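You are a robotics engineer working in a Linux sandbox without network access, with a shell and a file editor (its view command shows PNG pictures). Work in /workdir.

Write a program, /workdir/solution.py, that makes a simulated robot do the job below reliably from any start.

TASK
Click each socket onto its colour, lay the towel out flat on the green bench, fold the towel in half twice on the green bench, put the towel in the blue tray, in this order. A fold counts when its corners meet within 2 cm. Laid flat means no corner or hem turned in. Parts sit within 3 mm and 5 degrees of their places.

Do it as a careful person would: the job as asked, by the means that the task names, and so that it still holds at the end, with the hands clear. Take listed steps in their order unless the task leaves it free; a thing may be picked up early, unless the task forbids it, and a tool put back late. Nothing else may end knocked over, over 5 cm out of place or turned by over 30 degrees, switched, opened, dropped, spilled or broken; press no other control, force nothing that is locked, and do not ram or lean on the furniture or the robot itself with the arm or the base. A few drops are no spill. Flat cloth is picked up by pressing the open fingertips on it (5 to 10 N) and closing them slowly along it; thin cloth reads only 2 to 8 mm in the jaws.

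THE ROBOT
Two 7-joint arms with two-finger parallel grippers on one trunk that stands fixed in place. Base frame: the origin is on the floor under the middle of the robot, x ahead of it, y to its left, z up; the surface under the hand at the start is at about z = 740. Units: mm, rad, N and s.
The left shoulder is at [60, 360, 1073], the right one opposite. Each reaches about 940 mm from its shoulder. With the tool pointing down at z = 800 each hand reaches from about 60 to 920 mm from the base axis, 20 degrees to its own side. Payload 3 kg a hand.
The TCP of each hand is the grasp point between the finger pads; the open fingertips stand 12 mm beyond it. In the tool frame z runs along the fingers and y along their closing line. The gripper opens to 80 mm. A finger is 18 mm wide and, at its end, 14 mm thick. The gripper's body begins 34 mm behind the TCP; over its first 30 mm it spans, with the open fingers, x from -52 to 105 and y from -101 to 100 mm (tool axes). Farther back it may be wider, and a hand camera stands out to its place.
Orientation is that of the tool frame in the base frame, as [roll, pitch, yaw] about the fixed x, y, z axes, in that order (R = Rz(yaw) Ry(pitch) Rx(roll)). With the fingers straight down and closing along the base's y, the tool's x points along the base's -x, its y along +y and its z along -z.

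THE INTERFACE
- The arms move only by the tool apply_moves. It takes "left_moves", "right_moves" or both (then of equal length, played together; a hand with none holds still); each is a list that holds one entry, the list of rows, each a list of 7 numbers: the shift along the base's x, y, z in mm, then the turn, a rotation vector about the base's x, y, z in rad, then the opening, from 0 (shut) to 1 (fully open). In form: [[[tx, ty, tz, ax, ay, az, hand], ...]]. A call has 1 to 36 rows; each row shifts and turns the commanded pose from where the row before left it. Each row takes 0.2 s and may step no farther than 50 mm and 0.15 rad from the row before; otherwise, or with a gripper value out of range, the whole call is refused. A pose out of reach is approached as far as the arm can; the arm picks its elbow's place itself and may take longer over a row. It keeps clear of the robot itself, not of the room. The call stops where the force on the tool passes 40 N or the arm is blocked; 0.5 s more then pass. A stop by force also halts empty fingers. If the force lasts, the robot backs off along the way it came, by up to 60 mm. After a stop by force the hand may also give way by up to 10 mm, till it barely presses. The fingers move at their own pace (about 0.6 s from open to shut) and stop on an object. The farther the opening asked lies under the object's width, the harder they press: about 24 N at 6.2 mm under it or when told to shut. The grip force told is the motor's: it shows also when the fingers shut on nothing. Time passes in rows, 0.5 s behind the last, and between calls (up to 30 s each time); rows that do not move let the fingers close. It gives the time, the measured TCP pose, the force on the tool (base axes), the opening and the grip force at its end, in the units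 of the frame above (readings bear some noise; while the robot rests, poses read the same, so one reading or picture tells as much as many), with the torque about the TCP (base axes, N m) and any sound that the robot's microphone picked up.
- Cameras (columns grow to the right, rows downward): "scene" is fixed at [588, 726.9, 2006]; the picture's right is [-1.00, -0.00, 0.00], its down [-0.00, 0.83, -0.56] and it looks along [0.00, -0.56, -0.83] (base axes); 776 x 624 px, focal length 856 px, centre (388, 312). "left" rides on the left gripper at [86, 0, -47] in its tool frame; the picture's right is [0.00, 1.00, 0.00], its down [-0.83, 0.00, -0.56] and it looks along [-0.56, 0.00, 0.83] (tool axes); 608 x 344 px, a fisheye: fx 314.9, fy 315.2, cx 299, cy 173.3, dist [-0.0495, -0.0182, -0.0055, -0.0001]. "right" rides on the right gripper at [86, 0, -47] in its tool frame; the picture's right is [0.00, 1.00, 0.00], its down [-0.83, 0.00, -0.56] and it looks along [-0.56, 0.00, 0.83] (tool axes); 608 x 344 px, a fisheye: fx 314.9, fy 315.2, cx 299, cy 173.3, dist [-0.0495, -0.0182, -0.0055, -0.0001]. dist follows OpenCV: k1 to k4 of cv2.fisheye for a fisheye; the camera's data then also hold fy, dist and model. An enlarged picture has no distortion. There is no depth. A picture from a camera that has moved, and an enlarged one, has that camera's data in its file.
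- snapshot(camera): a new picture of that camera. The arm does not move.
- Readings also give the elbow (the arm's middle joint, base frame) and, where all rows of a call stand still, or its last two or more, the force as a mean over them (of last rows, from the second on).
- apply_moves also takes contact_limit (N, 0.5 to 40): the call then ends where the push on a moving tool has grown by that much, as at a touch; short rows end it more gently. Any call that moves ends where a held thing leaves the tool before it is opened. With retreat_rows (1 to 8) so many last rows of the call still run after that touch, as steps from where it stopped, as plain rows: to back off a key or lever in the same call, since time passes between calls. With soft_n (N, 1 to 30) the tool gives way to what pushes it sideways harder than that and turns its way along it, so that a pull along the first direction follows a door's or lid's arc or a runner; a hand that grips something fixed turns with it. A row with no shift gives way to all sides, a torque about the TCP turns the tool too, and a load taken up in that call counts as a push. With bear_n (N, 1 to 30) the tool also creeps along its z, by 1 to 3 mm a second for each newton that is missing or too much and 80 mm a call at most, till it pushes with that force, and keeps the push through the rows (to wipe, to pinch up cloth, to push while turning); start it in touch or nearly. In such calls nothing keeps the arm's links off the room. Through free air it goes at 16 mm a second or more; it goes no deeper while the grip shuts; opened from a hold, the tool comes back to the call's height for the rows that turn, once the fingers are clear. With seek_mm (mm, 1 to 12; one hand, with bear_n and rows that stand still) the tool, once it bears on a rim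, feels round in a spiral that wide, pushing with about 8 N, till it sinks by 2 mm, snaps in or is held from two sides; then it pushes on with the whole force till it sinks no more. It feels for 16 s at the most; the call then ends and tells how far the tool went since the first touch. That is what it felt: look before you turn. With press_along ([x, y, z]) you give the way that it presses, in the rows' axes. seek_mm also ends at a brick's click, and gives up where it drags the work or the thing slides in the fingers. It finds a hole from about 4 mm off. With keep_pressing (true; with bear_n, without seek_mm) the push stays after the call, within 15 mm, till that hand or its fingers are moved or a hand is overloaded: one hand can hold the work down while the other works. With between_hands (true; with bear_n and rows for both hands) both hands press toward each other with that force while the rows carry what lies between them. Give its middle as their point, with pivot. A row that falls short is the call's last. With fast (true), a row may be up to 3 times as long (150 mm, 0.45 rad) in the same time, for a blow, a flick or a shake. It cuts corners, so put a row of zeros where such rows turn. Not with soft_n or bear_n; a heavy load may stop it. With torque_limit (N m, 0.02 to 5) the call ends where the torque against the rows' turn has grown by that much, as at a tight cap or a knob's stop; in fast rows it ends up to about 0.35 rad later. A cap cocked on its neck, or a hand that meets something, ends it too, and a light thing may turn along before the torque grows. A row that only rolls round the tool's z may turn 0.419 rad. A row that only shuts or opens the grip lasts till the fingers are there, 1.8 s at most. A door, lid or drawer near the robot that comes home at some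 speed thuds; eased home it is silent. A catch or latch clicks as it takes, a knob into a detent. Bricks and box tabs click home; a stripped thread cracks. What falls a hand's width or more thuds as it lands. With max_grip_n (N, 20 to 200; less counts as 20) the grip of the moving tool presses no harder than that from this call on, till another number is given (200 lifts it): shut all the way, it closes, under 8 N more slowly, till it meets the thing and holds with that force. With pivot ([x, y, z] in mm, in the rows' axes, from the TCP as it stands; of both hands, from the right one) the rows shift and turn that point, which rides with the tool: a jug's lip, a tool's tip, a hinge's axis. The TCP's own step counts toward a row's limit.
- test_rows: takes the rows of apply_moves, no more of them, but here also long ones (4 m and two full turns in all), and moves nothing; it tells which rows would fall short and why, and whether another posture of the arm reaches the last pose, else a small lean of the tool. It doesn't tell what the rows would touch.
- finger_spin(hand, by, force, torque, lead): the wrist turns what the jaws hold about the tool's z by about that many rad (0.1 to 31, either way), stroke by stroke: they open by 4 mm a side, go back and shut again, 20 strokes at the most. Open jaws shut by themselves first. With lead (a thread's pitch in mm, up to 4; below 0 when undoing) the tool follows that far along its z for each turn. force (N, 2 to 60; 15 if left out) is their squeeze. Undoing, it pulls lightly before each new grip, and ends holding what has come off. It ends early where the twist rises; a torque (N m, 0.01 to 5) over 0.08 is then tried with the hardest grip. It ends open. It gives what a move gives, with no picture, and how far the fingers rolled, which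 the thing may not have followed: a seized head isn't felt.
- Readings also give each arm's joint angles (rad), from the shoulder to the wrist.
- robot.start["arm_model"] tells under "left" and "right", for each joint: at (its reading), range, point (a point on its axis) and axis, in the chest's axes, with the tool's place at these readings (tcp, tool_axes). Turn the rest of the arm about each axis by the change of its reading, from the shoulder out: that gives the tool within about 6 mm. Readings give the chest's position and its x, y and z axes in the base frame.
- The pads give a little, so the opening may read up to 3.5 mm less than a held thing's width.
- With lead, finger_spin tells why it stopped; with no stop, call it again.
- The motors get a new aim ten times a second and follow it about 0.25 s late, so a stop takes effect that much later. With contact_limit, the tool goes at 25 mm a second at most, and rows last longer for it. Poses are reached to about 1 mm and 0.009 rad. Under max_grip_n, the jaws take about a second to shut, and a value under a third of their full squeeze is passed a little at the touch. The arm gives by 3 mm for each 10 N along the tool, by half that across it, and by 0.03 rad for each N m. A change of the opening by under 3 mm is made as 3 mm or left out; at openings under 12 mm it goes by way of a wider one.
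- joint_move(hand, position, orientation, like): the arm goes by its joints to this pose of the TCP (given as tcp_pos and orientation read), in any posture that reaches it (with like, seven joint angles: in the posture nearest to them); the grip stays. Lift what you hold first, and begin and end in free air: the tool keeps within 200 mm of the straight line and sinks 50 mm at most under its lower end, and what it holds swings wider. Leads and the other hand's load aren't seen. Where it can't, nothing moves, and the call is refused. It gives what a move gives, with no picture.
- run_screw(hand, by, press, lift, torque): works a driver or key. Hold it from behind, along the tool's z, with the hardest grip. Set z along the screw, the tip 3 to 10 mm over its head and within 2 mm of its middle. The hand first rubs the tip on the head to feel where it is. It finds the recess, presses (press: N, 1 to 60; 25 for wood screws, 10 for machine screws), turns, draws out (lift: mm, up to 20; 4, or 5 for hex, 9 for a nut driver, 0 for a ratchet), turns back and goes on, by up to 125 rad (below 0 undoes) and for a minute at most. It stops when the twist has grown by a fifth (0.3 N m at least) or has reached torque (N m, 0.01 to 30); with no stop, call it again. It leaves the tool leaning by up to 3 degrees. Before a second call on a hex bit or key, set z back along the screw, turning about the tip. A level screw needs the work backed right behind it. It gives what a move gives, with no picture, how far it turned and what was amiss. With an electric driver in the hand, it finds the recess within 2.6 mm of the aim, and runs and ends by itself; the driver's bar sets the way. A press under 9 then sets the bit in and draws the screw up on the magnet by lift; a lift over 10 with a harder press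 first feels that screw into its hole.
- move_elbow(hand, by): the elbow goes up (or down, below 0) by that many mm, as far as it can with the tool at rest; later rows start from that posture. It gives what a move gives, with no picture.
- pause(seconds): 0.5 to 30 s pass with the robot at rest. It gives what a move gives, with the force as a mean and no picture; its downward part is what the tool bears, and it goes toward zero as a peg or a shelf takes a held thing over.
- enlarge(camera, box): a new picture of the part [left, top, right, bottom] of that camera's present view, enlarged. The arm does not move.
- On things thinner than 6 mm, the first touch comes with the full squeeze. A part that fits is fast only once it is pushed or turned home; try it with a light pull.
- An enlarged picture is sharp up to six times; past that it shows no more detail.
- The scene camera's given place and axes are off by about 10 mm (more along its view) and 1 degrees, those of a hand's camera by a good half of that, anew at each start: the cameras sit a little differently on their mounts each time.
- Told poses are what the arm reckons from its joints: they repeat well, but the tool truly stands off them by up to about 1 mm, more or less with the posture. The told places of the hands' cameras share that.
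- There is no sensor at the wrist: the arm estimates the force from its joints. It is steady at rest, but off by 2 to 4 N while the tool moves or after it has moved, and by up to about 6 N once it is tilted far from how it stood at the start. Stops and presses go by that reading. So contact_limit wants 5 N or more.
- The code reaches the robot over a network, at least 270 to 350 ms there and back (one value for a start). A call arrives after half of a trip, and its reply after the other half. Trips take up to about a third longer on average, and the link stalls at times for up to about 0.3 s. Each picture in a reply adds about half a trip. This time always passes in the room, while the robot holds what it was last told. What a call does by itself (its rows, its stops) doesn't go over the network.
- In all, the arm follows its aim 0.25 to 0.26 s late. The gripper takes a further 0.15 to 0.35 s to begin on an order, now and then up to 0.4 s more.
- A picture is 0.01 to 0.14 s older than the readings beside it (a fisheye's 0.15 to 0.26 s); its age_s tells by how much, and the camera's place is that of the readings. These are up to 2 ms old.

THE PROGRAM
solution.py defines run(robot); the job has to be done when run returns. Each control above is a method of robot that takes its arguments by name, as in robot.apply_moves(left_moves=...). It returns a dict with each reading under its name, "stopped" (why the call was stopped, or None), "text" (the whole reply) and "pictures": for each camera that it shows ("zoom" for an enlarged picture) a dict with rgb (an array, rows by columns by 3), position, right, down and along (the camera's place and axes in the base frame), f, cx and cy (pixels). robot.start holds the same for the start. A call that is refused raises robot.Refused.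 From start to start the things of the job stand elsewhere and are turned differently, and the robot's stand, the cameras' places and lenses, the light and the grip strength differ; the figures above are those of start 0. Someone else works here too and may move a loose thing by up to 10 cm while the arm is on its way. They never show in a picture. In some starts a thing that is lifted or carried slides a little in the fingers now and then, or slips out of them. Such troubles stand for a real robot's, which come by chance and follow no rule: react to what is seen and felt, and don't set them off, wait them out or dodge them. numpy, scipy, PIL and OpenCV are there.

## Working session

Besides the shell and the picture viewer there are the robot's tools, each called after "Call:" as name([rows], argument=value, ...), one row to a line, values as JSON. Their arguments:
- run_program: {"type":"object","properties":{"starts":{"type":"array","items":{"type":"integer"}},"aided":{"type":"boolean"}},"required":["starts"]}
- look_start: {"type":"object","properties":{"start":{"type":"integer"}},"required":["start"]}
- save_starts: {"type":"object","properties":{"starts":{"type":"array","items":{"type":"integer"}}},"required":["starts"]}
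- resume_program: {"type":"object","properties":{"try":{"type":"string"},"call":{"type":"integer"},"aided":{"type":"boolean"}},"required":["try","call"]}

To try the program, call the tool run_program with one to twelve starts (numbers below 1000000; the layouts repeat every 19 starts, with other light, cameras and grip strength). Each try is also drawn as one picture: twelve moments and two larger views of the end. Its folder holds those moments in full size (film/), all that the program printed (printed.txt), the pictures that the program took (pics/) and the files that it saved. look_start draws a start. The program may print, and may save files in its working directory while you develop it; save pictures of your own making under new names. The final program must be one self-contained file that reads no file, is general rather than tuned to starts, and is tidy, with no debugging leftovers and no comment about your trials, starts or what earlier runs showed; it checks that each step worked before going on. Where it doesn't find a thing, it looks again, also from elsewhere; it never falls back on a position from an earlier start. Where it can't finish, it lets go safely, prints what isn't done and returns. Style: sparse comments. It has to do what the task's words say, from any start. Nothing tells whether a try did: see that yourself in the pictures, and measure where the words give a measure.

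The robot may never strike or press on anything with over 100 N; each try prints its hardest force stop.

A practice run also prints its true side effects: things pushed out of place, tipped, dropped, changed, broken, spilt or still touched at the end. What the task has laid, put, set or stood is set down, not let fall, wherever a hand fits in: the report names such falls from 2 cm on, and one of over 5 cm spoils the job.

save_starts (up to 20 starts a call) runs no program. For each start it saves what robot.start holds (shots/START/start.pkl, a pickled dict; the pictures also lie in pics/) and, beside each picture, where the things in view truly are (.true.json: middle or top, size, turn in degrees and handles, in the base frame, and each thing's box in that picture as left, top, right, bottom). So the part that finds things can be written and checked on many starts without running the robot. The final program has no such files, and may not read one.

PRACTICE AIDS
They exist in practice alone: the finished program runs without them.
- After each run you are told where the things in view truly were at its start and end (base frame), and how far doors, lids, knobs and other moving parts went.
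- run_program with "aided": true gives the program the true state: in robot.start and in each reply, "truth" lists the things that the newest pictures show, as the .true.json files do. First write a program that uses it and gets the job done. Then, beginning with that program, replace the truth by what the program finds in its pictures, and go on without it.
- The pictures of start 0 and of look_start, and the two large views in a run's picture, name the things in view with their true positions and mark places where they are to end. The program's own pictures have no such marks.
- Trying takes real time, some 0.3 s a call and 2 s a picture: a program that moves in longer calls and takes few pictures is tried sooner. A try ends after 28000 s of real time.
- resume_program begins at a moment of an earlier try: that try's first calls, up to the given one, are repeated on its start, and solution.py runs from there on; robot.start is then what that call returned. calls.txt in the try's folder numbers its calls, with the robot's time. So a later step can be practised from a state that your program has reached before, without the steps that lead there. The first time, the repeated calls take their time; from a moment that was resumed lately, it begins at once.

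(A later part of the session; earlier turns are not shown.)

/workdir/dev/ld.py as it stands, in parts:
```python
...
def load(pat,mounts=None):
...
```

```bash
cd /workdir; cut -c1-200 runs/099_start482/log.txt | grep -v '^judge\|^track' | head -230
```

```text
  #1 t=2 7  (l [429.9,280.0,1100.4] (0 -2 1) 79.90 0) (r [429.2,-280.3,1100.2] (-1 2 1) 79.90 0)  
  #2 v001_find_rail left
  #3 v002_find_rail right
spotted [557.0,162.0,766.0] 6.68
board [563.0,216.0] -7.50 0.60
  #4 t=7 8  (l [398.8,560.3,1070.2] (0 -1 1) 79.90 0)  
  #5 t=11 13  (r [481.2,162.0,999.8] (0 1 0) 79.90 0)  
  #6 v003_views_of right
  #7 t=14 6  (r [553.6,161.9,851.5] (1 1 -1) 79.90 0)  
  #8 v004_views_of right
  #9 t=17 10  (r [509.3,100.7,903.5] (0 0 0) 79.90 0)  
  #10 v005_views_of right
  #11 t=21 12  (r [554.8,178.3,868.5] (-2 0 -1) 79.90 0)  
  #12 v006_views_of right
  #13 t=24 7  (r [542.8,77.5,1017.2] (-1 0 0) 79.90 0)  
  #14 v007_views_of right
  #15 t=28 16  (r [399.7,-559.7,1070.1] (-1 1 2) 79.90 0)  
  #16 t=31 11  (l [439.5,162.7,1015.8] (0 -1 1) 79.90 0)  
  #17 v008_views_of left
  #18 t=35 11  (l [577.8,181.2,942.1] (-1 -3 1) 79.90 0)  
  #19 v009_views_of left
  #20 t=38 7  (l [563.2,169.5,831.5] (0 0 1) 79.90 0)  
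  #21 v010_views_of left
  #22 t=41 8  (l [567.2,163.3,829.7] (0 0 1) 79.90 0)  
  #23 v011_views_of left
  #24 t=44 8  (l [564.9,155.9,830.6] (0 -1 1) 79.90 0)  
  #25 v012_views_of left
  #26 t=47 8  (l [557.8,151.4,831.6] (0 -1 2) 79.90 0)  
  #27 v013_views_of left
  #28 t=50 8  (l [550.8,153.5,830.4] (-1 -2 1) 79.90 0)  
  #29 v014_views_of left
  #30 t=54 12  (l [558.2,126.0,940.8] (-1 -1 0) 79.90 0)  
  #31 v015_views_of left
  #32 t=57 9  (l [515.2,270.5,1016.3] (0 -1 1) 79.90 0)  
  #33 v016_views_of left
rail [556.6,156.0,765.9] [-0.1,0.2,57.3] 3004 [1.5,-3.7,-5.1,-0.3,-0.5,0.1] [-1.9,-0.4,10.6,-0.1,0.1,0.9] 0.79
  #34 t=63 11  (l [462.0,227.7,999.1] (0 -1 2) 79.90 0)  
  #35 v017_views_of left
  #36 v018_views_of left
  #37 t=67 8  (l [492.9,297.6,999.1] (-1 -1 2) 79.90 0)  
  #38 v019_views_of left
  #39 v020_views_of left
  #40 t=70 8  (l [562.2,325.1,999.1] (-1 0 0) 79.90 0)  
  #41 v021_views_of left
  #42 v022_views_of left
board [562.3,212.6] -7.50 0.64
found pink [555.4,209.0,752.0] [0.0,0.0,1.0] 0.71 False
found red [681.4,207.2,752.0] [0.0,0.0,1.0] 0.72 False
found orange [635.6,274.7,752.0] [0.0,0.0,1.0] 0.71 False
found yellow [676.1,287.0,752.0] [0.0,0.0,1.0] 0.65 False
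found green [722.1,247.5,752.0] [0.0,0.0,1.0] 0.72 False
found blue [626.4,208.0,752.0] [0.0,0.0,1.0] 0.66 False
found purple [398.6,252.2,752.0] [0.0,0.0,1.0] 0.57 False
found white [547.4,287.5,752.0] [0.0,0.0,1.0] 0.66 False
  #43 test every row is in reach
## white [547.4,287.5,774.0] [0.0,-0.0,0.0,-0.29] left True
  #44 t=82 12  (l [547.1,286.3,818.9] (-1 0 1) 59.90 0)  
  #45 v023_handle left
close [0.25,0.0,0.0] [0.0,0.0,1.0] 0.53
  #46 t=84 1  (l [547.4,287.4,801.8] (-1 0 1) 44.00 0)  
  #47 t=86 6 {'contact_limit': 9} (l [548.0,288.2,774.5] (-1 -1 1) 40.00 0)  
  #48 t=88 3  (l [547.8,288.2,774.6] (-1 -1 1) 29.40 27)  
  #49 t=90 4  (l [547.1,288.0,847.3] (0 -2 -1) 29.40 28)  
  #50 t=92 6  (l [696.5,135.9,815.4] (-2 -1 -1) 29.40 27)  
  #51 v024_in_hand left
in hand [-0.0,0.0,22.6] [1.5,0.0,22.1] [0.0,0.0,-1.0] 0.31
  #52 v025_find_stud left
  #53 t=94 2  (l [696.3,138.8,803.5] (-1 -1 -1) 29.40 27)  
  #54 t=95 1  (l [696.2,137.8,802.4] (0 -1 -1) 29.40 27)  
  #55 t=97 8 {'contact_limit': 7} (l [697.2,138.4,795.1] (-1 0 2) 29.40 27) stopped in row 6 (left hand): the force on the tool changed by as much as was asked; the commanded pose now lies on the row'
touch at [0.7,0.6,6.6]
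  #56 t=99 4 {'bear_n': 27.0, 'press_along': [1.4446001866803087e-05, 3.549845360577141e-05, -0.9999999992655865]} (l [697.1,138.3,788.5] (-8 5 22) 29.40 27)  snap
pressed to [0.66,0.52,-0.04] {} True
  #57 t=101 1  (l [697.2,138.2,788.5] (0 -1 1) 41.30 0)  
  #58 t=103 4  (l [696.8,137.8,821.8] (0 0 0) 41.30 0)  
  #59 t=104 1  (l [697.0,138.0,822.3] (0 0 0) 60.50 0)  
  #60 v026_check_seat left
  #61 test every row is in reach
## purple [398.6,252.2,774.0] [0.0,-0.0,0.0,-0.29] left True
  #62 t=108 10  (l [397.5,252.1,819.1] (-1 -1 1) 55.40 0)  
  #63 v027_handle left
close [0.0,-1.0,0.0] [0.0,0.0,1.0] 0.56
  #64 t=111 1  (l [399.4,251.1,801.4] (-1 -1 1) 39.40 0)  
  #65 t=113 6 {'contact_limit': 9} (l [398.2,251.8,774.4] (-1 -1 2) 35.40 0)  
  #66 t=115 3  (l [398.3,252.0,774.5] (-1 -1 2) 26.20 27)  
  #67 t=116 4  (l [398.0,251.3,847.7] (0 -1 -1) 26.20 27)  
  #68 t=119 8  (l [649.8,144.1,814.2] (0 -1 0) 26.20 28)  
  #69 v028_in_hand left
in hand [-0.4,0.0,22.5] [0.1,-0.0,22.5] [-0.0,0.0,-1.0] 0.31
  #70 v029_find_stud left
  #71 t=121 2  (l [649.2,142.8,803.7] (0 0 2) 26.20 27)  
  #72 t=122 1  (l [649.5,144.0,802.7] (1 0 1) 26.20 27)  
  #73 t=124 1  (l [649.5,142.7,800.8] (1 -1 1) 26.20 27)  
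  #74 t=125 1  (l [649.7,144.1,799.0] (1 -2 1) 26.20 28)  
  #75 t=127 6 {'contact_limit': 7} (l [649.6,144.2,793.9] (1 -1 -1) 26.20 27) stopped in row 6 (left hand): the force on the tool changed by as much as was asked; the commanded pose now lies on the ro
touch at [0.2,0.8,5.5]
  #76 t=128 4 {'bear_n': 27.0, 'press_along': [1.1406239739684589e-05, 3.598604270974043e-05, -0.9999999992874512]} (l [650.0,144.1,788.1] (-7 3 24) 26.20 26)  snap
pressed to [0.64,0.8,-0.33] {} True
  #77 t=131 1  (l [650.0,144.1,788.2] (-1 -3 2) 37.00 0)  
  #78 t=132 3  (l [648.4,142.8,821.8] (0 -3 0) 37.00 0)  
  #79 t=133 1  (l [648.5,143.0,821.9] (0 -3 0) 60.20 0)  
  #80 v030_check_seat left
  #81 test every row is in reach
## blue [626.4,208.0,774.0] [0.0,-0.0,0.0,-0.74] left True
  #82 t=137 7  (l [627.3,208.5,819.5] (-1 -1 1) 53.20 0)  
  #83 v031_handle left
close [-6.0,-0.5,0.0] [0.0,0.0,1.0] 0.02
TROUBLE the socket is not where it was
  #84 t=139 1  (l [626.3,208.6,819.1] (-1 -1 1) 63.20 0)  
  #85 t=140 3  (l [626.5,208.6,854.0] (0 -1 0) 63.20 0)  
  #86 t=141 1  (l [626.6,208.1,868.5] (0 0 0) 63.20 0)  
  #87 t=143 1  (l [626.8,208.4,869.0] (0 0 1) 79.90 0)  
  #88 t=145 8  (l [460.9,224.6,998.4] (0 -1 1) 79.90 0)  
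  #89 v032_views_of left
  #90 v033_views_of left
  #91 t=149 8  (l [493.3,295.4,999.7] (-1 -2 0) 79.90 0)  
  #92 v034_views_of left
  #93 v035_views_of left
  #94 t=152 8  (l [561.9,322.8,999.1] (-1 -1 1) 79.90 0)  
  #95 v036_views_of left
  #96 v037_views_of left
board [562.5,212.4] -7.50 0.64
found pink [555.2,209.0,752.0] [0.0,0.0,1.0] 0.53 False
found red [681.0,207.2,752.0] [0.0,0.0,1.0] 0.73 False
found orange [635.5,274.7,752.0] [0.0,0.0,1.0] 0.71 False
found yellow [675.7,286.5,752.0] [0.0,0.0,1.0] 0.64 False
found green [722.2,247.2,752.0] [0.0,0.0,1.0] 0.72 False
found blue [563.0,237.5,752.0] [0.0,0.0,1.0] 0.61 False
  #97 test every row is in reach
## green [722.2,247.2,774.0] [0.0,-0.0,0.0,-0.29] left True
  #98 t=161 12  (l [722.0,246.4,819.1] (0 -1 1) 51.00 0)  
  #99 v038_handle left
close [-0.5,1.0,0.0] [0.0,0.0,1.0] 0.54
  #100 t=164 1  (l [720.9,248.3,802.1] (-1 -1 0) 35.10 0)  
  #101 t=166 6 {'contact_limit': 9} (l [722.0,247.9,774.3] (1 -1 2) 31.10 0)  
  #102 t=167 3  (l [721.9,247.9,774.1] (0 -1 2) 21.10 27)  
  #103 t=169 4  (l [721.5,248.2,847.2] (0 -1 -1) 21.10 27)  
  #104 t=171 6  (l [565.7,154.1,814.4] (0 1 0) 21.10 27)  
  #105 v039_in_hand left
in hand [0.2,0.0,22.1] [-0.3,0.0,22.1] [0.0,0.0,-1.0] 0.23
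  #106 v040_find_stud left
  #107 t=174 2  (l [564.5,154.8,803.8] (0 0 0) 21.10 27)  
  #108 t=175 1  (l [565.0,153.4,801.6] (0 0 0) 21.10 27)  
  #109 t=176 1  (l [565.0,153.9,800.5] (-1 0 0) 21.10 27)  
  #110 t=178 7 {'contact_limit': 7} (l [565.4,154.9,796.5] (0 0 1) 21.10 27) stopped in row 4 (left hand): the force on the tool changed by as much as was asked; the commanded pose now lies on the row
touch at [0.4,1.0,8.5]
  #111 t=179 4 {'bear_n': 27.0, 'press_along': [2.917532617731725e-05, 3.416248106477171e-05, -0.9999999989908626]} (l [565.4,154.9,787.6] (-5 5 20) 21.10 26)  snap
pressed to [0.42,0.96,-0.45] {} True
  #112 t=182 1  (l [565.5,154.9,787.1] (-1 0 2) 33.20 0)  
  #113 t=183 4  (l [564.5,153.6,824.3] (0 -1 1) 33.20 0)  
  #114 t=185 1  (l [564.6,153.5,824.4] (0 -1 1) 60.20 0)  
  #115 v041_check_seat left
  #116 test every row is in reach
## yellow [675.7,286.5,774.0] [0.0,-0.0,0.0,-0.29] left True
  #117 t=188 6  (l [675.7,287.0,818.8] (0 0 2) 48.10 0)  
  #118 v042_handle left
close [-0.25,1.0,0.0] [0.0,0.0,1.0] 0.50
  #119 t=190 1  (l [675.6,287.3,802.1] (0 0 0) 32.10 0)  
  #120 t=192 6 {'contact_limit': 9} (l [675.6,287.1,773.7] (-1 -1 1) 28.10 0)  
  #121 t=194 3  (l [675.5,287.1,773.6] (-1 -1 1) 18.90 27)  
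  #122 t=196 4  (l [675.1,287.5,848.5] (0 -1 -1) 18.90 28)  
  #123 t=198 6  (l [525.1,159.0,813.2] (-1 -1 1) 18.90 28)  
  #124 v043_in_hand left
in hand [0.1,0.0,21.6] [0.6,-0.0,21.1] [0.0,0.0,-1.0] 0.34
  #125 v044_find_stud left
  #126 t=200 2  (l [525.9,159.5,802.3] (-1 -1 2) 18.90 27)  
  #127 t=202 1  (l [524.8,159.4,801.8] (-1 -1 1) 18.90 27)  
  #128 t=204 8 {'contact_limit': 7} (l [525.5,159.8,794.1] (0 -1 3) 18.90 27) stopped in row 7 (left hand): the force on the tool changed by as much as was asked; the commanded pose now lies on the ro
touch at [0.3,0.6,6.6]
  #129 t=206 4 {'bear_n': 27.0, 'press_along': [3.588069996466925e-05, 3.384249145223619e-05, -0.9999999987836307]} (l [525.6,159.9,786.9] (-5 5 24) 18.90 27)  snap
pressed to [0.41,0.75,-0.64] {} True
  #130 t=208 1  (l [525.6,159.9,787.0] (-1 -1 1) 30.00 0)  
  #131 t=209 3  (l [524.3,159.7,822.2] (-1 -1 1) 30.00 0)  
  #132 t=211 1  (l [524.6,159.5,822.4] (-1 -1 1) 59.90 0)  
  #133 v045_check_seat left
  #134 test every row is in reach
## orange [635.5,274.7,774.0] [0.0,-0.0,0.0,-0.29] left True
  #135 t=214 6  (l [635.8,274.6,819.1] (0 -1 1) 47.00 0)  
  #136 v046_handle left
close [0.25,0.5,0.0] [0.0,0.0,1.0] 0.52
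  #137 t=216 1  (l [635.1,275.4,801.8] (0 -1 1) 31.10 0)  
  #138 t=218 6 {'contact_limit': 9} (l [635.9,275.4,774.1] (-1 0 2) 27.00 0)  
  #139 t=220 3  (l [635.9,275.5,774.3] (-1 0 2) 17.60 27)  
  #140 t=222 4  (l [635.9,275.3,847.6] (0 0 0) 17.60 27)  
  #141 t=224 6  (l [507.4,178.7,848.4] (-1 -1 1) 0.00 20) stopped in row 5 (left hand): the held thing left the tool; the commanded pose is now the measured one 
TROUBLE a hand did not get through: stopped in row 5 (left hand): the held thing left the tool; the commanded pose is now the measured one
  #142 t=225 1  (l [507.2,178.6,848.4] (-1 -1 1) 10.00 0)  
  #143 t=226 3  (l [507.3,178.8,883.4] (-1 -1 1) 10.00 0)  
  #144 t=228 1  (l [507.3,178.7,883.5] (-1 -1 1) 79.40 0)  
  #145 t=230 5  (l [461.7,224.1,999.3] (-2 -2 1) 79.40 0)  
  #146 v047_views_of left
  #147 v048_views_of left
  #148 t=234 8  (l [493.8,295.0,999.2] (0 -1 1) 79.40 0)  
  #149 v049_views_of left
  #150 v050_views_of left
  #151 t=237 8  (l [561.2,322.0,999.0] (-1 -1 0) 79.40 0)  
  #152 v051_views_of left
  #153 v052_views_of left
board [562.8,212.0] -7.50 0.67
found pink [555.4,209.0,752.0] [0.0,0.0,1.0] 0.29 False
found red [681.4,207.0,752.0] [0.0,0.0,1.0] 0.73 False
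found orange [570.9,191.7,752.0] [0.0,0.0,1.0] 0.16 False
found blue [562.9,237.2,752.0] [0.0,0.0,1.0] 0.58 False
  #154 t=248 14  (l [449.6,474.1,995.0] (0 -2 -1) 79.40 0)  
  #155 v053_views_of left
  #156 v054_views_of left
  #157 t=252 9  (l [491.9,561.0,993.9] (-1 -1 1) 79.40 0)  
  #158 v055_views_of left
  #159 v056_views_of left
found orange [680.1,206.5,752.0] [0.0,0.0,1.0] 0.19 False
  #160 t=257 9  (l [700.2,323.6,993.7] (-1 0 1) 79.40 0)  
  #161 v057_views_of left
  #162 v058_views_of left
  #163 t=261 9  (l [742.2,412.4,994.3] (-2 -1 0) 79.40 0)  
  #164 v059_views_of left
  #165 v060_views_of left
found orange [538.9,186.8,760.7] [0.33,0.95,0.0] 0.18 False
  #166 t=267 15  (l [449.0,-75.9,994.3] (0 -1 0) 79.40 0)  
  #167 v061_views_of left
  #168 v062_views_of left
  #169 t=271 9  (l [493.0,11.2,994.8] (0 -1 2) 79.40 0)  
  #170 v063_views_of left
  #171 v064_views_of left
found orange [458.6,-17.3,740.0] [0.0,0.0,1.0] 0.06 False
  #172 t=276 9  (l [699.7,24.3,992.9] (-1 -1 1) 79.40 0)  
  #173 v065_views_of left
  #174 v066_views_of left
  #175 t=279 9  (l [742.3,111.7,995.0] (-1 -2 0) 79.40 0)  
  #176 v067_views_of left
  #177 v068_views_of left
```

```bash
cd /workdir; ls runs/099_start482 runs/099_start482/film; cat dev/hooks.py dev/xt.py dev/x40.py
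```

```text
runs/099_start482:
calls.txt
film
film.png
log.txt
pics
printed.txt
solution.py
v001_find_rail.pkl
v002_find_rail.pkl
v003_views_of.pkl
v004_views_of.pkl
v005_views_of.pkl
v006_views_of.pkl
v007_views_of.pkl
v008_views_of.pkl
v009_views_of.pkl
v010_views_of.pkl
v011_views_of.pkl
v012_views_of.pkl
v013_views_of.pkl
v014_views_of.pkl
v015_views_of.pkl
v016_views_of.pkl
v017_views_of.pkl
v018_views_of.pkl
v019_views_of.pkl
v020_views_of.pkl
v021_views_of.pkl
v022_views_of.pkl
v023_handle.pkl
v024_in_hand.pkl
v025_find_stud.pkl
v026_check_seat.pkl
v027_handle.pkl
v028_in_hand.pkl
v029_find_stud.pkl
v030_check_seat.pkl
v031_handle.pkl
v032_views_of.pkl
v033_views_of.pkl
v034_views_of.pkl
v035_views_of.pkl
v036_views_of.pkl
v037_views_of.pkl
v038_handle.pkl
v039_in_hand.pkl
v040_find_stud.pkl
v041_check_seat.pkl
v042_handle.pkl
v043_in_hand.pkl
v044_find_stud.pkl
v045_check_seat.pkl
v046_handle.pkl
v047_views_of.pkl
v048_views_of.pkl
v049_views_of.pkl
v050_views_of.pkl
v051_views_of.pkl
v052_views_of.pkl
v053_views_of.pkl
v054_views_of.pkl
v055_views_of.pkl
v056_views_of.pkl
v057_views_of.pkl
v058_views_of.pkl
v059_views_of.pkl
v060_views_of.pkl
v061_views_of.pkl
v062_views_of.pkl
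v063_views_of.pkl
v064_views_of.pkl
v065_views_of.pkl
v066_views_of.pkl
v067_views_of.pkl
v068_views_of.pkl
v069_views_of.pkl
v070_views_of.pkl
v071_views_of.pkl
v072_views_of.pkl
v073_views_of.pkl
v074_views_of.pkl
v075_views_of.pkl
v076_views_of.pkl
v077_handle.pkl
v078_in_hand.pkl
v079_find_stud.pkl
v080_check_seat.pkl
v081_handle.pkl
v082_views_of.pkl
v083_views_of.pkl
v084_views_of.pkl
v085_views_of.pkl
v086_views_of.pkl
v087_views_of.pkl
v088_views_of.pkl
v089_views_of.pkl
v090_views_of.pkl
v091_views_of.pkl
v092_views_of.pkl
v093_views_of.pkl
v094_views_of.pkl
v095_views_of.pkl
v096_views_of.pkl
v097_views_of.pkl
v098_views_of.pkl
v099_views_of.pkl
v100_views_of.pkl
v101_views_of.pkl
v102_views_of.pkl
v103_views_of.pkl
v104_views_of.pkl
v105_views_of.pkl
v106_views_of.pkl
v107_views_of.pkl
v108_views_of.pkl
v109_views_of.pkl
v110_views_of.pkl
v111_views_of.pkl
v112_views_of.pkl
v113_views_of.pkl
v114_views_of.pkl
v115_views_of.pkl
v116_views_of.pkl
v117_views_of.pkl
v118_handle.pkl
v119_views_of.pkl
v120_views_of.pkl
v121_views_of.pkl
v122_views_of.pkl
v123_views_of.pkl
v124_views_of.pkl
v125_views_of.pkl
v126_views_of.pkl
v127_views_of.pkl
v128_views_of.pkl
v129_views_of.pkl
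v130_views_of.pkl
v131_views_of.pkl
v132_views_of.pkl
v133_views_of.pkl
v134_views_of.pkl
v135_views_of.pkl
v136_views_of.pkl
v137_views_of.pkl
v138_views_of.pkl
v139_views_of.pkl
v140_views_of.pkl
v141_views_of.pkl
v142_views_of.pkl
v143_views_of.pkl
v144_views_of.pkl
v145_views_of.pkl
v146_views_of.pkl
v147_views_of.pkl
v148_views_of.pkl
v149_views_of.pkl
v150_views_of.pkl
v151_views_of.pkl
v152_views_of.pkl
v153_views_of.pkl
v154_views_of.pkl
v155_handle.pkl
v156_views_of.pkl
v157_views_of.pkl
v158_views_of.pkl
v159_views_of.pkl
v160_views_of.pkl
v161_views_of.pkl
v162_views_of.pkl
v163_views_of.pkl
v164_views_of.pkl
v165_views_of.pkl
v166_views_of.pkl
v167_views_of.pkl
v168_views_of.pkl
v169_views_of.pkl
v170_views_of.pkl
v171_views_of.pkl
v172_views_of.pkl
v173_views_of.pkl
v174_views_of.pkl
v175_views_of.pkl
v176_views_of.pkl
v177_views_of.pkl
v178_views_of.pkl
v179_views_of.pkl
v180_views_of.pkl
v181_views_of.pkl
v182_views_of.pkl
v183_views_of.pkl
v184_views_of.pkl
v185_views_of.pkl
v186_handle.pkl
v187_views_of.pkl
v188_views_of.pkl
v189_views_of.pkl
v190_views_of.pkl
v191_views_of.pkl
v192_views_of.pkl
v193_views_of.pkl
v194_views_of.pkl
v195_views_of.pkl
v196_views_of.pkl
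v197_views_of.pkl
v198_views_of.pkl
v199_views_of.pkl
v200_views_of.pkl
v201_views_of.pkl
v202_views_of.pkl
v203_views_of.pkl
v204_views_of.pkl
v205_views_of.pkl
v206_views_of.pkl
v207_views_of.pkl
v208_views_of.pkl
v209_views_of.pkl
v210_views_of.pkl
v211_views_of.pkl
v212_views_of.pkl
v213_views_of.pkl
v214_views_of.pkl
v215_views_of.pkl
v216_views_of.pkl
v217_views_of.pkl
v218_views_of.pkl
v219_views_of.pkl
v220_views_of.pkl
v221_views_of.pkl
v222_views_of.pkl
v223_handle.pkl
v224_views_of.pkl
v225_views_of.pkl
v226_views_of.pkl
v227_views_of.pkl
v228_views_of.pkl
v229_views_of.pkl
v230_views_of.pkl
v231_views_of.pkl
v232_views_of.pkl
v233_views_of.pkl
v234_views_of.pkl
v235_views_of.pkl
v236_views_of.pkl
v237_views_of.pkl
v238_views_of.pkl
v239_views_of.pkl
v240_views_of.pkl
v241_views_of.pkl
v242_views_of.pkl
v243_views_of.pkl
v244_views_of.pkl
v245_views_of.pkl
v246_views_of.pkl
v247_views_of.pkl
v248_views_of.pkl
v249_views_of.pkl
v250_views_of.pkl
v251_views_of.pkl
v252_views_of.pkl
v253_views_of.pkl
v254_views_of.pkl
v255_views_of.pkl
v256_views_of.pkl
v257_views_of.pkl
v258_views_of.pkl
v259_views_of.pkl
v260_handle.pkl
v261_views_of.pkl
v262_views_of.pkl
v263_views_of.pkl
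v264_views_of.pkl
v265_views_of.pkl
v266_views_of.pkl
v267_views_of.pkl
v268_views_of.pkl
v269_views_of.pkl
v270_views_of.pkl
v271_views_of.pkl
v272_views_of.pkl
v273_views_of.pkl
v274_views_of.pkl
v275_views_of.pkl
v276_views_of.pkl
v277_views_of.pkl
v278_views_of.pkl
v279_views_of.pkl
v280_views_of.pkl
v281_views_of.pkl
v282_views_of.pkl
v283_views_of.pkl
v284_views_of.pkl
v285_views_of.pkl
v286_views_of.pkl
v287_views_of.pkl
v288_views_of.pkl
v289_views_of.pkl
v290_views_of.pkl
v291_handle.pkl
v292_views_of.pkl
v293_views_of.pkl
v294_views_of.pkl
v295_views_of.pkl
v296_views_of.pkl
v297_views_of.pkl
v298_views_of.pkl
v299_views_of.pkl
v300_views_of.pkl
v301_views_of.pkl
v302_views_of.pkl
v303_views_of.pkl
v304_views_of.pkl
v305_views_of.pkl
v306_views_of.pkl
v307_views_of.pkl
v308_views_of.pkl
v309_views_of.pkl
v310_views_of.pkl
v311_views_of.pkl
v312_views_of.pkl
v313_views_of.pkl
v314_views_of.pkl
v315_views_of.pkl
v316_views_of.pkl
v317_views_of.pkl
v318_views_of.pkl
v319_views_of.pkl
v320_views_of.pkl
v321_views_of.pkl
v322_views_of.pkl
v323_views_of.pkl
v324_views_of.pkl
v325_views_of.pkl
v326_views_of.pkl
v327_views_of.pkl
v328_handle.pkl
v329_views_of.pkl
v330_views_of.pkl
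v331_views_of.pkl
v332_views_of.pkl
v333_views_of.pkl
v334_views_of.pkl
v335_views_of.pkl
v336_views_of.pkl
v337_views_of.pkl
v338_views_of.pkl
v339_views_of.pkl
v340_views_of.pkl
v341_views_of.pkl
v342_views_of.pkl
v343_views_of.pkl
v344_views_of.pkl
v345_views_of.pkl
v346_views_of.pkl
v347_views_of.pkl
v348_views_of.pkl
v349_views_of.pkl
v350_views_of.pkl
v351_views_of.pkl
v352_views_of.pkl
v353_views_of.pkl
v354_views_of.pkl
v355_views_of.pkl
v356_views_of.pkl
v357_views_of.pkl
v358_views_of.pkl
v359_views_of.pkl
v360_views_of.pkl
v361_views_of.pkl
v362_views_of.pkl
v363_views_of.pkl
v364_views_of.pkl
v365_handle.pkl
v366_views_of.pkl
v367_views_of.pkl
v368_views_of.pkl
v369_views_of.pkl
v370_views_of.pkl
v371_views_of.pkl
v372_views_of.pkl
v373_views_of.pkl
v374_views_of.pkl
v375_views_of.pkl
v376_views_of.pkl
v377_views_of.pkl
v378_views_of.pkl
v379_views_of.pkl
v380_views_of.pkl
v381_views_of.pkl
v382_views_of.pkl
v383_views_of.pkl
v384_views_of.pkl
v385_views_of.pkl
v386_views_of.pkl
v387_views_of.pkl
v388_views_of.pkl
v389_views_of.pkl
v390_views_of.pkl
v391_views_of.pkl
v392_views_of.pkl
v393_views_of.pkl
v394_views_of.pkl
v395_views_of.pkl
v396_views_of.pkl
v397_views_of.pkl
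v398_views_of.pkl
v399_views_of.pkl
v400_views_of.pkl
v401_views_of.pkl

runs/099_start482/film:
00_0s.png
01_41s.png
02_95s.png
03_137s.png
04_192s.png
05_276s.png
06_432s.png
07_610s.png
08_754s.png
09_887s.png
10_1097s.png
11_1257s.png


# ======== development hooks
import pickle as _pk, time as _time, traceback as _tb
_LOG = open('log.txt', 'w'); _N = [0, 0]; _T0 = _time.time()
def _fmt(x):
    if isinstance(x, np.ndarray): return str(np.round(x.astype(float), 2 if np.abs(x).max(initial=0) < 4 else 1).tolist()).replace(' ', '')
    if isinstance(x, (float, np.floating)): return '%.2f' % x
    if isinstance(x, (list, tuple)): return '(' + ' '.join(_fmt(y) for y in x) + ')'
    return str(x)
def note(*a): print(*[_fmt(x) for x in a], file=_LOG, flush=True)
class _Spy:
    def __init__(s, r): s._r = r; s.start = r.start; s.Refused = r.Refused; s.truth = r.start.get('truth'); s.pic = None
    def __getattr__(s, name):
        def call(**kw):
            out = getattr(s._r, name)(**kw); _N[0] += 1
            if out.get('clock',0)>globals().get('HARD_CAP',1e9): raise KeyboardInterrupt('HARD CAP')
            if out.get('truth'): s.truth = out['truth']
            if name == 'enlarge': s.pic = out['pictures']['zoom']
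            elif name == 'test_rows': note('  #%d test' % _N[0], out['text'][:260].replace('\n', ' '))
            else:
                hs = [h for h in HANDS if h + '_moves' in kw or kw.get('hand') == h] or HANDS
                note('  #%d t=%.0f' % (_N[0], out['clock']), name if name != 'apply_moves' else len(kw[hs[0] + '_moves'][0]), {k: v for k, v in kw.items() if 'moves' not in k} or '',
                     *[(h[0], np.array(out[h + '_tcp_pos']), np.round(out[h + '_wrist_force']).astype(int).tolist(), out[h + '_gripper_width'], round(out[h + '_grip_force'])) for h in hs],
                     (out['stopped'] or '')[:150], out.get('heard', '') or '',
                     *['| ' + l[:300] for l in out['text'].split('\n') if l.strip() and not l.startswith(('clock', 'left_', 'right_', 'chest', 'left joints', 'right joints', 'stopped', 'heard', 'truth'))][:3])
            return out
        return call
_look = Arms.look
def _look2(self, camera, point, radius):
    import sys
    v = _look(self, camera, point, radius); _N[1] += 1; v.name = 'v%03d_%s' % (_N[1], sys._getframe(1).f_code.co_name.strip('<>'))
    pic = dict(self.robot.pic); pic['rgb'] = cv2.imencode('.png', pic['rgb'])[1]
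    _pk.dump(dict(pic=pic, camera=camera, mount=self.mounts[camera].copy(), free=np.packbits(v.free > 0.5), truth=self.robot.truth,
                  now={k: x for k, x in self.now.items() if k not in ('pictures', 'arm_model')}), open(v.name + '.pkl', 'wb'))
    note('  #%d %s %s' % (_N[0], v.name, camera))
    return v
Arms.look = _look2
_run = run
def run(robot):
    try: _run(_Spy(robot))
    except KeyboardInterrupt: note('HARD CAP')
    except Exception: note(_tb.format_exc()); print(_tb.format_exc()[-400:])
    note('real time', _time.time() - _T0)
def towel_truth(job):
    t=[t for t in (job.arms.robot.truth or []) if t['name']=='towel']
    return t[0] if t else None
def truth(job,towel=None):
    t=towel_truth(job)
    if not t: return ''
    C=np.array(t['own_corners']); D=np.linalg.norm(C[:,None]-C,axis=2)
    return 'open %.2f z %s d %s'%(t['lies_open'],(C[:,2]-740).astype(int).tolist(),[int(D[i,j]) for i,j in ((0,1),(1,2),(2,3),(3,0),(0,2),(1,3))])
def label(job,tip):
    t=towel_truth(job)
    if not t: return ''
    d=np.linalg.norm(np.array(t['own_corners'])[:,:2]-tip.xy,axis=1); return '%d:%d'%(d.argmin(),d.min())
STYLES=((15,15,1.571,40),(13,13,-0.785,44))
def STYLE(job,towel):
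    return STYLES[int(job.variant%2)] if towel.share>0.45 else STYLES[1]
def trails(job):
    t=towel_truth(job)
    if not t: return ''
    p,axes=job.arms.pose('right'); C=np.array(t['own_corners']); C=C[np.argsort(-C[:,2])]
    return 'true %s z %s'%(((C-p)[:,:2]@axes[:2,1]).round().astype(int).tolist(),(C[:,2]-740).astype(int).tolist())
HARD_CAP=1250
_cit=TowelJob.check_in_tray
def _cit2(self):
    try: _cit(self)
    finally: note('TRAYLOOK',self.arms.look('right',at(self.tray.place.middle,BENCH),150).name)
_tj=TowelJob.run
def _tj2(self):
    note('SOCKETS done',self.arms.clock); _tj(self); note('END',truth(self))
TowelJob.run=_tj2
```

```bash
cd /workdir; cat runs/099_start482/printed.txt | tail -20; grep -h '^found\|^TROUBLE\|^##\|^close' runs/099_start482/log.txt | sed -n 30,110p | cut -c1-140; cat dev/show.py
```

```text
found red [681.4,207.0,752.0] [0.0,0.0,1.0] 0.73 False
found orange [570.9,191.7,752.0] [0.0,0.0,1.0] 0.16 False
found blue [562.9,237.2,752.0] [0.0,0.0,1.0] 0.58 False
found orange [680.1,206.5,752.0] [0.0,0.0,1.0] 0.19 False
found orange [538.9,186.8,760.7] [0.33,0.95,0.0] 0.18 False
found orange [458.6,-17.3,740.0] [0.0,0.0,1.0] 0.06 False
found orange [572.4,24.0,740.0] [0.0,0.0,1.0] 0.10 False
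found orange [0.0,0.0,0.0] [0.0,0.0,1.0] 0.00 False
found orange [603.9,208.0,752.0] [0.0,0.0,1.0] 0.22 False
## red [681.4,207.0,774.0] [0.0,-0.0,0.0,-0.29] left True
close [0.0,1.0,0.0] [0.0,0.0,1.0] 0.50
## pink [555.4,209.0,774.0] [0.0,-0.0,0.0,-1.34] left True
close [-0.25,-1.0,0.0] [0.0,0.0,1.0] 0.09
TROUBLE the socket is not where it was
found pink [555.6,208.8,752.0] [0.0,0.0,1.0] 0.21 False
found orange [571.1,191.3,752.0] [0.0,0.0,1.0] 0.16 False
found blue [562.9,237.3,752.0] [0.0,0.0,1.0] 0.61 False
found pink [555.7,211.7,759.9] [-0.96,-0.29,0.0] 0.21 False
found orange [566.9,206.6,784.0] [0.0,0.0,-1.0] 0.05 False
found pink [607.1,53.1,740.0] [0.0,0.0,1.0] 0.07 False
found orange [540.0,186.0,760.7] [0.29,0.96,0.0] 0.20 False
found pink [0.0,0.0,0.0] [0.0,0.0,1.0] 0.00 False
found orange [0.0,0.0,0.0] [0.0,0.0,1.0] 0.00 False
found pink [532.5,-81.2,747.9] [0.87,-0.5,0.0] 0.07 False
found orange [572.4,24.1,740.0] [0.0,0.0,1.0] 0.11 False
found pink [0.0,0.0,0.0] [0.0,0.0,1.0] 0.00 False
found orange [0.0,0.0,0.0] [0.0,0.0,1.0] 0.00 False
found pink [554.9,208.1,752.0] [0.0,0.0,1.0] 0.36 False
found orange [594.7,198.6,760.7] [0.09,1.0,0.0] 0.19 False
found orange [458.5,160.7,774.6] [-1.0,0.1,0.0] 0.27 True
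## blue [562.9,237.3,774.0] [0.0,-0.0,0.0,-1.19] left True
close [-0.5,-0.25,0.0] [0.0,0.0,1.0] 0.50
TROUBLE the fingers met something
found pink [555.3,209.0,752.0] [0.0,0.0,1.0] 0.19 False
found orange [580.6,210.2,752.0] [0.0,0.0,1.0] 0.14 False
found blue [563.1,237.5,752.0] [0.0,0.0,1.0] 0.62 False
found pink [555.6,211.6,759.9] [-0.96,-0.29,0.0] 0.20 False
found orange [526.6,197.1,760.7] [0.97,0.26,0.0] 0.16 False
found pink [568.1,45.0,740.0] [0.0,0.0,1.0] 0.07 False
found orange [540.5,185.9,760.7] [0.29,0.96,0.0] 0.21 False
found pink [0.0,0.0,0.0] [0.0,0.0,1.0] 0.00 False
found orange [460.6,-16.5,740.0] [0.0,0.0,1.0] 0.06 False
found pink [524.2,-79.1,747.9] [0.85,-0.53,0.0] 0.08 False
found orange [572.3,24.0,740.0] [0.0,0.0,1.0] 0.10 False
found pink [0.0,0.0,0.0] [0.0,0.0,1.0] 0.00 False
found orange [0.0,0.0,0.0] [0.0,0.0,1.0] 0.00 False
found pink [555.6,208.2,752.0] [0.0,0.0,1.0] 0.38 False
found orange [595.8,198.8,760.7] [0.06,1.0,0.0] 0.18 False
found orange [458.7,161.4,774.6] [-1.0,0.07,0.0] 0.26 True
## pink [555.6,208.2,774.0] [0.0,-0.0,0.0,-1.34] left True
close [-0.75,0.0,0.0] [0.0,0.0,1.0] 0.10
TROUBLE the socket is not where it was
found pink [555.5,208.7,752.0] [0.0,0.0,1.0] 0.10 False
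found orange [571.0,191.2,752.0] [0.0,0.0,1.0] 0.16 False
found blue [562.8,237.0,752.0] [0.0,0.0,1.0] 0.60 False
found pink [556.1,211.1,759.9] [-0.96,-0.29,0.0] 0.10 False
found orange [567.8,207.5,784.0] [0.0,0.0,-1.0] 0.07 False
found pink [568.0,45.2,740.0] [0.0,0.0,1.0] 0.07 False
found orange [539.9,186.1,760.7] [0.29,0.96,0.0] 0.21 False
found pink [0.0,0.0,0.0] [0.0,0.0,1.0] 0.00 False
found orange [0.0,0.0,0.0] [0.0,0.0,1.0] 0.00 False
found pink [524.4,-79.5,747.9] [0.83,-0.55,0.0] 0.07 False
found orange [615.8,-70.8,740.0] [0.0,0.0,1.0] 0.09 False
found pink [0.0,0.0,0.0] [0.0,0.0,1.0] 0.00 False
found orange [0.0,0.0,0.0] [0.0,0.0,1.0] 0.00 False
found pink [555.3,207.5,752.0] [0.0,0.0,1.0] 0.27 False
found orange [603.5,208.0,752.0] [0.0,0.0,1.0] 0.23 False
## orange [603.5,208.0,774.0] [0.0,-0.0,0.0,-0.14] left True
close [-1.2,-4.8,0.0] [0.0,0.0,1.0] 0.04
TROUBLE the socket is not where it was
found pink [555.5,208.7,752.0] [0.0,0.0,1.0] 0.09 False
found orange [571.5,191.2,752.0] [0.0,0.0,1.0] 0.16 False
found blue [562.7,236.9,752.0] [0.0,0.0,1.0] 0.61 False
found pink [555.5,212.0,759.9] [-0.96,-0.29,0.0] 0.08 False
found orange [567.2,205.9,784.0] [0.0,0.0,-1.0] 0.06 False
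found pink [566.5,45.2,740.0] [0.0,0.0,1.0] 0.06 False
found orange [539.6,185.8,760.7] [0.29,0.96,0.0] 0.20 False
found pink [0.0,0.0,0.0] [0.0,0.0,1.0] 0.00 False
found orange [0.0,0.0,0.0] [0.0,0.0,1.0] 0.00 False
found pink [524.4,-79.3,747.9] [0.87,-0.5,0.0] 0.06 False
found orange [572.5,24.4,740.0] [0.0,0.0,1.0] 0.10 False
exec(open('/workdir/dev/ld.py').read())
vs=[v for p in sys.argv[1].split(',') for v in load(p)]
ims=[]
for v in vs:
    im=np.uint8(v.img).copy()
    if tw(v) and len(sys.argv)>4: dots(im,v.project(np.array(tw(v)['own_corners'])),(0,255,255),3)
    ims.append(im)
montage(ims,int(sys.argv[3]),int(sys.argv[2]))
```

```bash
cd /workdir; python3 dev/show.py '099_start482/v047*,099_start482/v048*,099_start482/v049*,099_start482/v05[12]*,099_start482/v081*' 520 3; python3 -c "
import pickle,glob
for n in ('v046','v048','v081','v401'):
    d=pickle.load(open(glob.glob('runs/099_start482/'+n+'*')[0],'rb'))
    print(n)
    for t in d['truth']:
        if 'socket' in t['name']: print('  ',{k:v for k,v in t.items() if k not in ('box',)})
"
```

```text
v046
   {'name': 'socket rail', 'centre': [558.0, 156.0, 763.0], 'size': [50.0, 326.0, 23.0], 'yaw': -97.0, 'tilt': 0, 'foot_top_z': [752.0, 775.0]}
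   {'name': 'banded socket', 'centre': [556.0, 210.0, 768.0], 'size': [17.0, 17.0, 32.0], 'yaw': 107.0, 'tilt': 0, 'foot_top_z': [752.0, 784.0]}
   {'name': 'banded socket', 'centre': [682.0, 209.0, 768.0], 'size': [17.0, 17.0, 32.0], 'yaw': -20.0, 'tilt': 0, 'foot_top_z': [752.0, 784.0]}
   {'name': 'banded socket', 'centre': [636.0, 276.0, 768.0], 'size': [18.0, 18.0, 32.0], 'yaw': 40.0, 'tilt': 0, 'foot_top_z': [752.0, 784.0]}
   {'name': 'banded socket', 'centre': [526.0, 160.0, 782.0], 'size': [19.0, 19.0, 32.0], 'yaw': -58.0, 'tilt': 0, 'foot_top_z': [766.0, 798.0]}
   {'name': 'banded socket', 'centre': [566.0, 155.0, 782.0], 'size': [22.0, 22.0, 32.0], 'yaw': -129.0, 'tilt': 0, 'foot_top_z': [766.0, 798.0]}
   {'name': 'banded socket', 'centre': [563.0, 238.0, 768.0], 'size': [24.0, 24.0, 32.0], 'yaw': -19.0, 'tilt': 0, 'foot_top_z': [752.0, 784.0]}
   {'name': 'banded socket', 'centre': [651.0, 144.0, 782.0], 'size': [26.0, 26.0, 32.0], 'yaw': -141.0, 'tilt': 0, 'foot_top_z': [766.0, 798.0]}
   {'name': 'banded socket', 'centre': [697.0, 138.0, 782.0], 'size': [30.0, 30.0, 32.0], 'yaw': 136.0, 'tilt': 0, 'foot_top_z': [766.0, 798.0]}
   {'name': 'socket board', 'centre': [565.0, 214.0, 746.0], 'size': [180.0, 340.0, 12.0], 'yaw': -97.0, 'tilt': 0, 'foot_top_z': [740.0, 752.0]}
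v048
   {'name': 'socket rail', 'centre': [558.0, 156.0, 763.0], 'size': [50.0, 326.0, 23.0], 'yaw': -97.0, 'tilt': 0, 'foot_top_z': [752.0, 775.0]}
   {'name': 'banded socket', 'centre': [556.0, 210.0, 768.0], 'size': [17.0, 17.0, 32.0], 'yaw': 107.0, 'tilt': 0, 'foot_top_z': [752.0, 784.0]}
   {'name': 'banded socket', 'centre': [682.0, 209.0, 768.0], 'size': [17.0, 17.0, 32.0], 'yaw': -20.0, 'tilt': 0, 'foot_top_z': [752.0, 784.0]}
   {'name': 'banded socket', 'centre': [557.0, 212.0, 800.0], 'size': [18.0, 18.0, 32.0], 'yaw': 56.0, 'tilt': 0, 'foot_top_z': [784.0, 816.0]}
   {'name': 'banded socket', 'centre': [526.0, 160.0, 782.0], 'size': [19.0, 19.0, 32.0], 'yaw': -58.0, 'tilt': 0, 'foot_top_z': [766.0, 798.0]}
   {'name': 'banded socket', 'centre': [566.0, 155.0, 782.0], 'size': [22.0, 22.0, 32.0], 'yaw': -129.0, 'tilt': 0, 'foot_top_z': [766.0, 798.0]}
   {'name': 'banded socket', 'centre': [563.0, 238.0, 768.0], 'size': [24.0, 24.0, 32.0], 'yaw': -19.0, 'tilt': 0, 'foot_top_z': [752.0, 784.0]}
   {'name': 'banded socket', 'centre': [651.0, 144.0, 782.0], 'size': [26.0, 26.0, 32.0], 'yaw': -141.0, 'tilt': 0, 'foot_top_z': [766.0, 798.0]}
   {'name': 'banded socket', 'centre': [697.0, 138.0, 782.0], 'size': [30.0, 30.0, 32.0], 'yaw': 136.0, 'tilt': 0, 'foot_top_z': [766.0, 798.0]}
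   {'name': 'socket board', 'centre': [565.0, 214.0, 746.0], 'size': [180.0, 340.0, 12.0], 'yaw': -97.0, 'tilt': 0, 'foot_top_z': [740.0, 752.0]}
v081
   {'name': 'socket rail', 'centre': [557.0, 155.0, 763.0], 'size': [50.0, 326.0, 23.0], 'yaw': -97.0, 'tilt': 0, 'foot_top_z': [752.0, 775.0]}
   {'name': 'banded socket', 'centre': [556.0, 210.0, 768.0], 'size': [17.0, 17.0, 32.0], 'yaw': 107.0, 'tilt': 0, 'foot_top_z': [752.0, 784.0]}
   {'name': 'banded socket', 'centre': [451.0, 168.0, 782.0], 'size': [17.0, 17.0, 32.0], 'yaw': -12.0, 'tilt': 1, 'foot_top_z': [766.0, 798.0]}
   {'name': 'banded socket', 'centre': [557.0, 212.0, 800.0], 'size': [18.0, 18.0, 32.0], 'yaw': 56.0, 'tilt': 0, 'foot_top_z': [784.0, 816.0]}
   {'name': 'banded socket', 'centre': [525.0, 159.0, 782.0], 'size': [19.0, 19.0, 32.0], 'yaw': -57.0, 'tilt': 0, 'foot_top_z': [766.0, 798.0]}
   {'name': 'banded socket', 'centre': [565.0, 154.0, 782.0], 'size': [22.0, 22.0, 32.0], 'yaw': -129.0, 'tilt': 0, 'foot_top_z': [766.0, 798.0]}
   {'name': 'banded socket', 'centre': [563.0, 238.0, 768.0], 'size': [24.0, 24.0, 32.0], 'yaw': -19.0, 'tilt': 0, 'foot_top_z': [752.0, 784.0]}
   {'name': 'banded socket', 'centre': [651.0, 143.0, 782.0], 'size': [26.0, 26.0, 32.0], 'yaw': -141.0, 'tilt': 0, 'foot_top_z': [766.0, 798.0]}
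   {'name': 'banded socket', 'centre': [697.0, 138.0, 782.0], 'size': [30.0, 30.0, 32.0], 'yaw': 136.0, 'tilt': 0, 'foot_top_z': [766.0, 798.0]}
   {'name': 'socket board', 'centre': [565.0, 214.0, 746.0], 'size': [180.0, 340.0, 12.0], 'yaw': -97.0, 'tilt': 0, 'foot_top_z': [740.0, 752.0]}
v401
   {'name': 'socket rail', 'centre': [557.0, 155.0, 763.0], 'size': [50.0, 326.0, 23.0], 'yaw': -97.0, 'tilt': 0, 'foot_top_z': [752.0, 775.0]}
   {'name': 'banded socket', 'centre': [556.0, 210.0, 768.0], 'size': [17.0, 17.0, 32.0], 'yaw': 107.0, 'tilt': 0, 'foot_top_z': [752.0, 784.0]}
   {'name': 'banded socket', 'centre': [451.0, 168.0, 782.0], 'size': [17.0, 17.0, 32.0], 'yaw': -12.0, 'tilt': 0, 'foot_top_z': [766.0, 798.0]}
   {'name': 'banded socket', 'centre': [557.0, 211.0, 800.0], 'size': [18.0, 18.0, 32.0], 'yaw': 56.0, 'tilt': 0, 'foot_top_z': [784.0, 816.0]}
   {'name': 'banded socket', 'centre': [525.0, 159.0, 782.0], 'size': [19.0, 19.0, 32.0], 'yaw': -57.0, 'tilt': 0, 'foot_top_z': [766.0, 798.0]}
   {'name': 'banded socket', 'centre': [565.0, 154.0, 782.0], 'size': [22.0, 22.0, 32.0], 'yaw': -129.0, 'tilt': 0, 'foot_top_z': [766.0, 798.0]}
   {'name': 'banded socket', 'centre': [563.0, 238.0, 768.0], 'size': [24.0, 24.0, 32.0], 'yaw': -19.0, 'tilt': 0, 'foot_top_z': [752.0, 784.0]}
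   {'name': 'banded socket', 'centre': [651.0, 143.0, 782.0], 'size': [26.0, 26.0, 32.0], 'yaw': -141.0, 'tilt': 0, 'foot_top_z': [766.0, 798.0]}
   {'name': 'banded socket', 'centre': [697.0, 138.0, 782.0], 'size': [30.0, 30.0, 32.0], 'yaw': 136.0, 'tilt': 0, 'foot_top_z': [766.0, 798.0]}
   {'name': 'socket board', 'centre': [565.0, 214.0, 746.0], 'size': [180.0, 340.0, 12.0], 'yaw': -97.0, 'tilt': 0, 'foot_top_z': [740.0, 752.0]}
```

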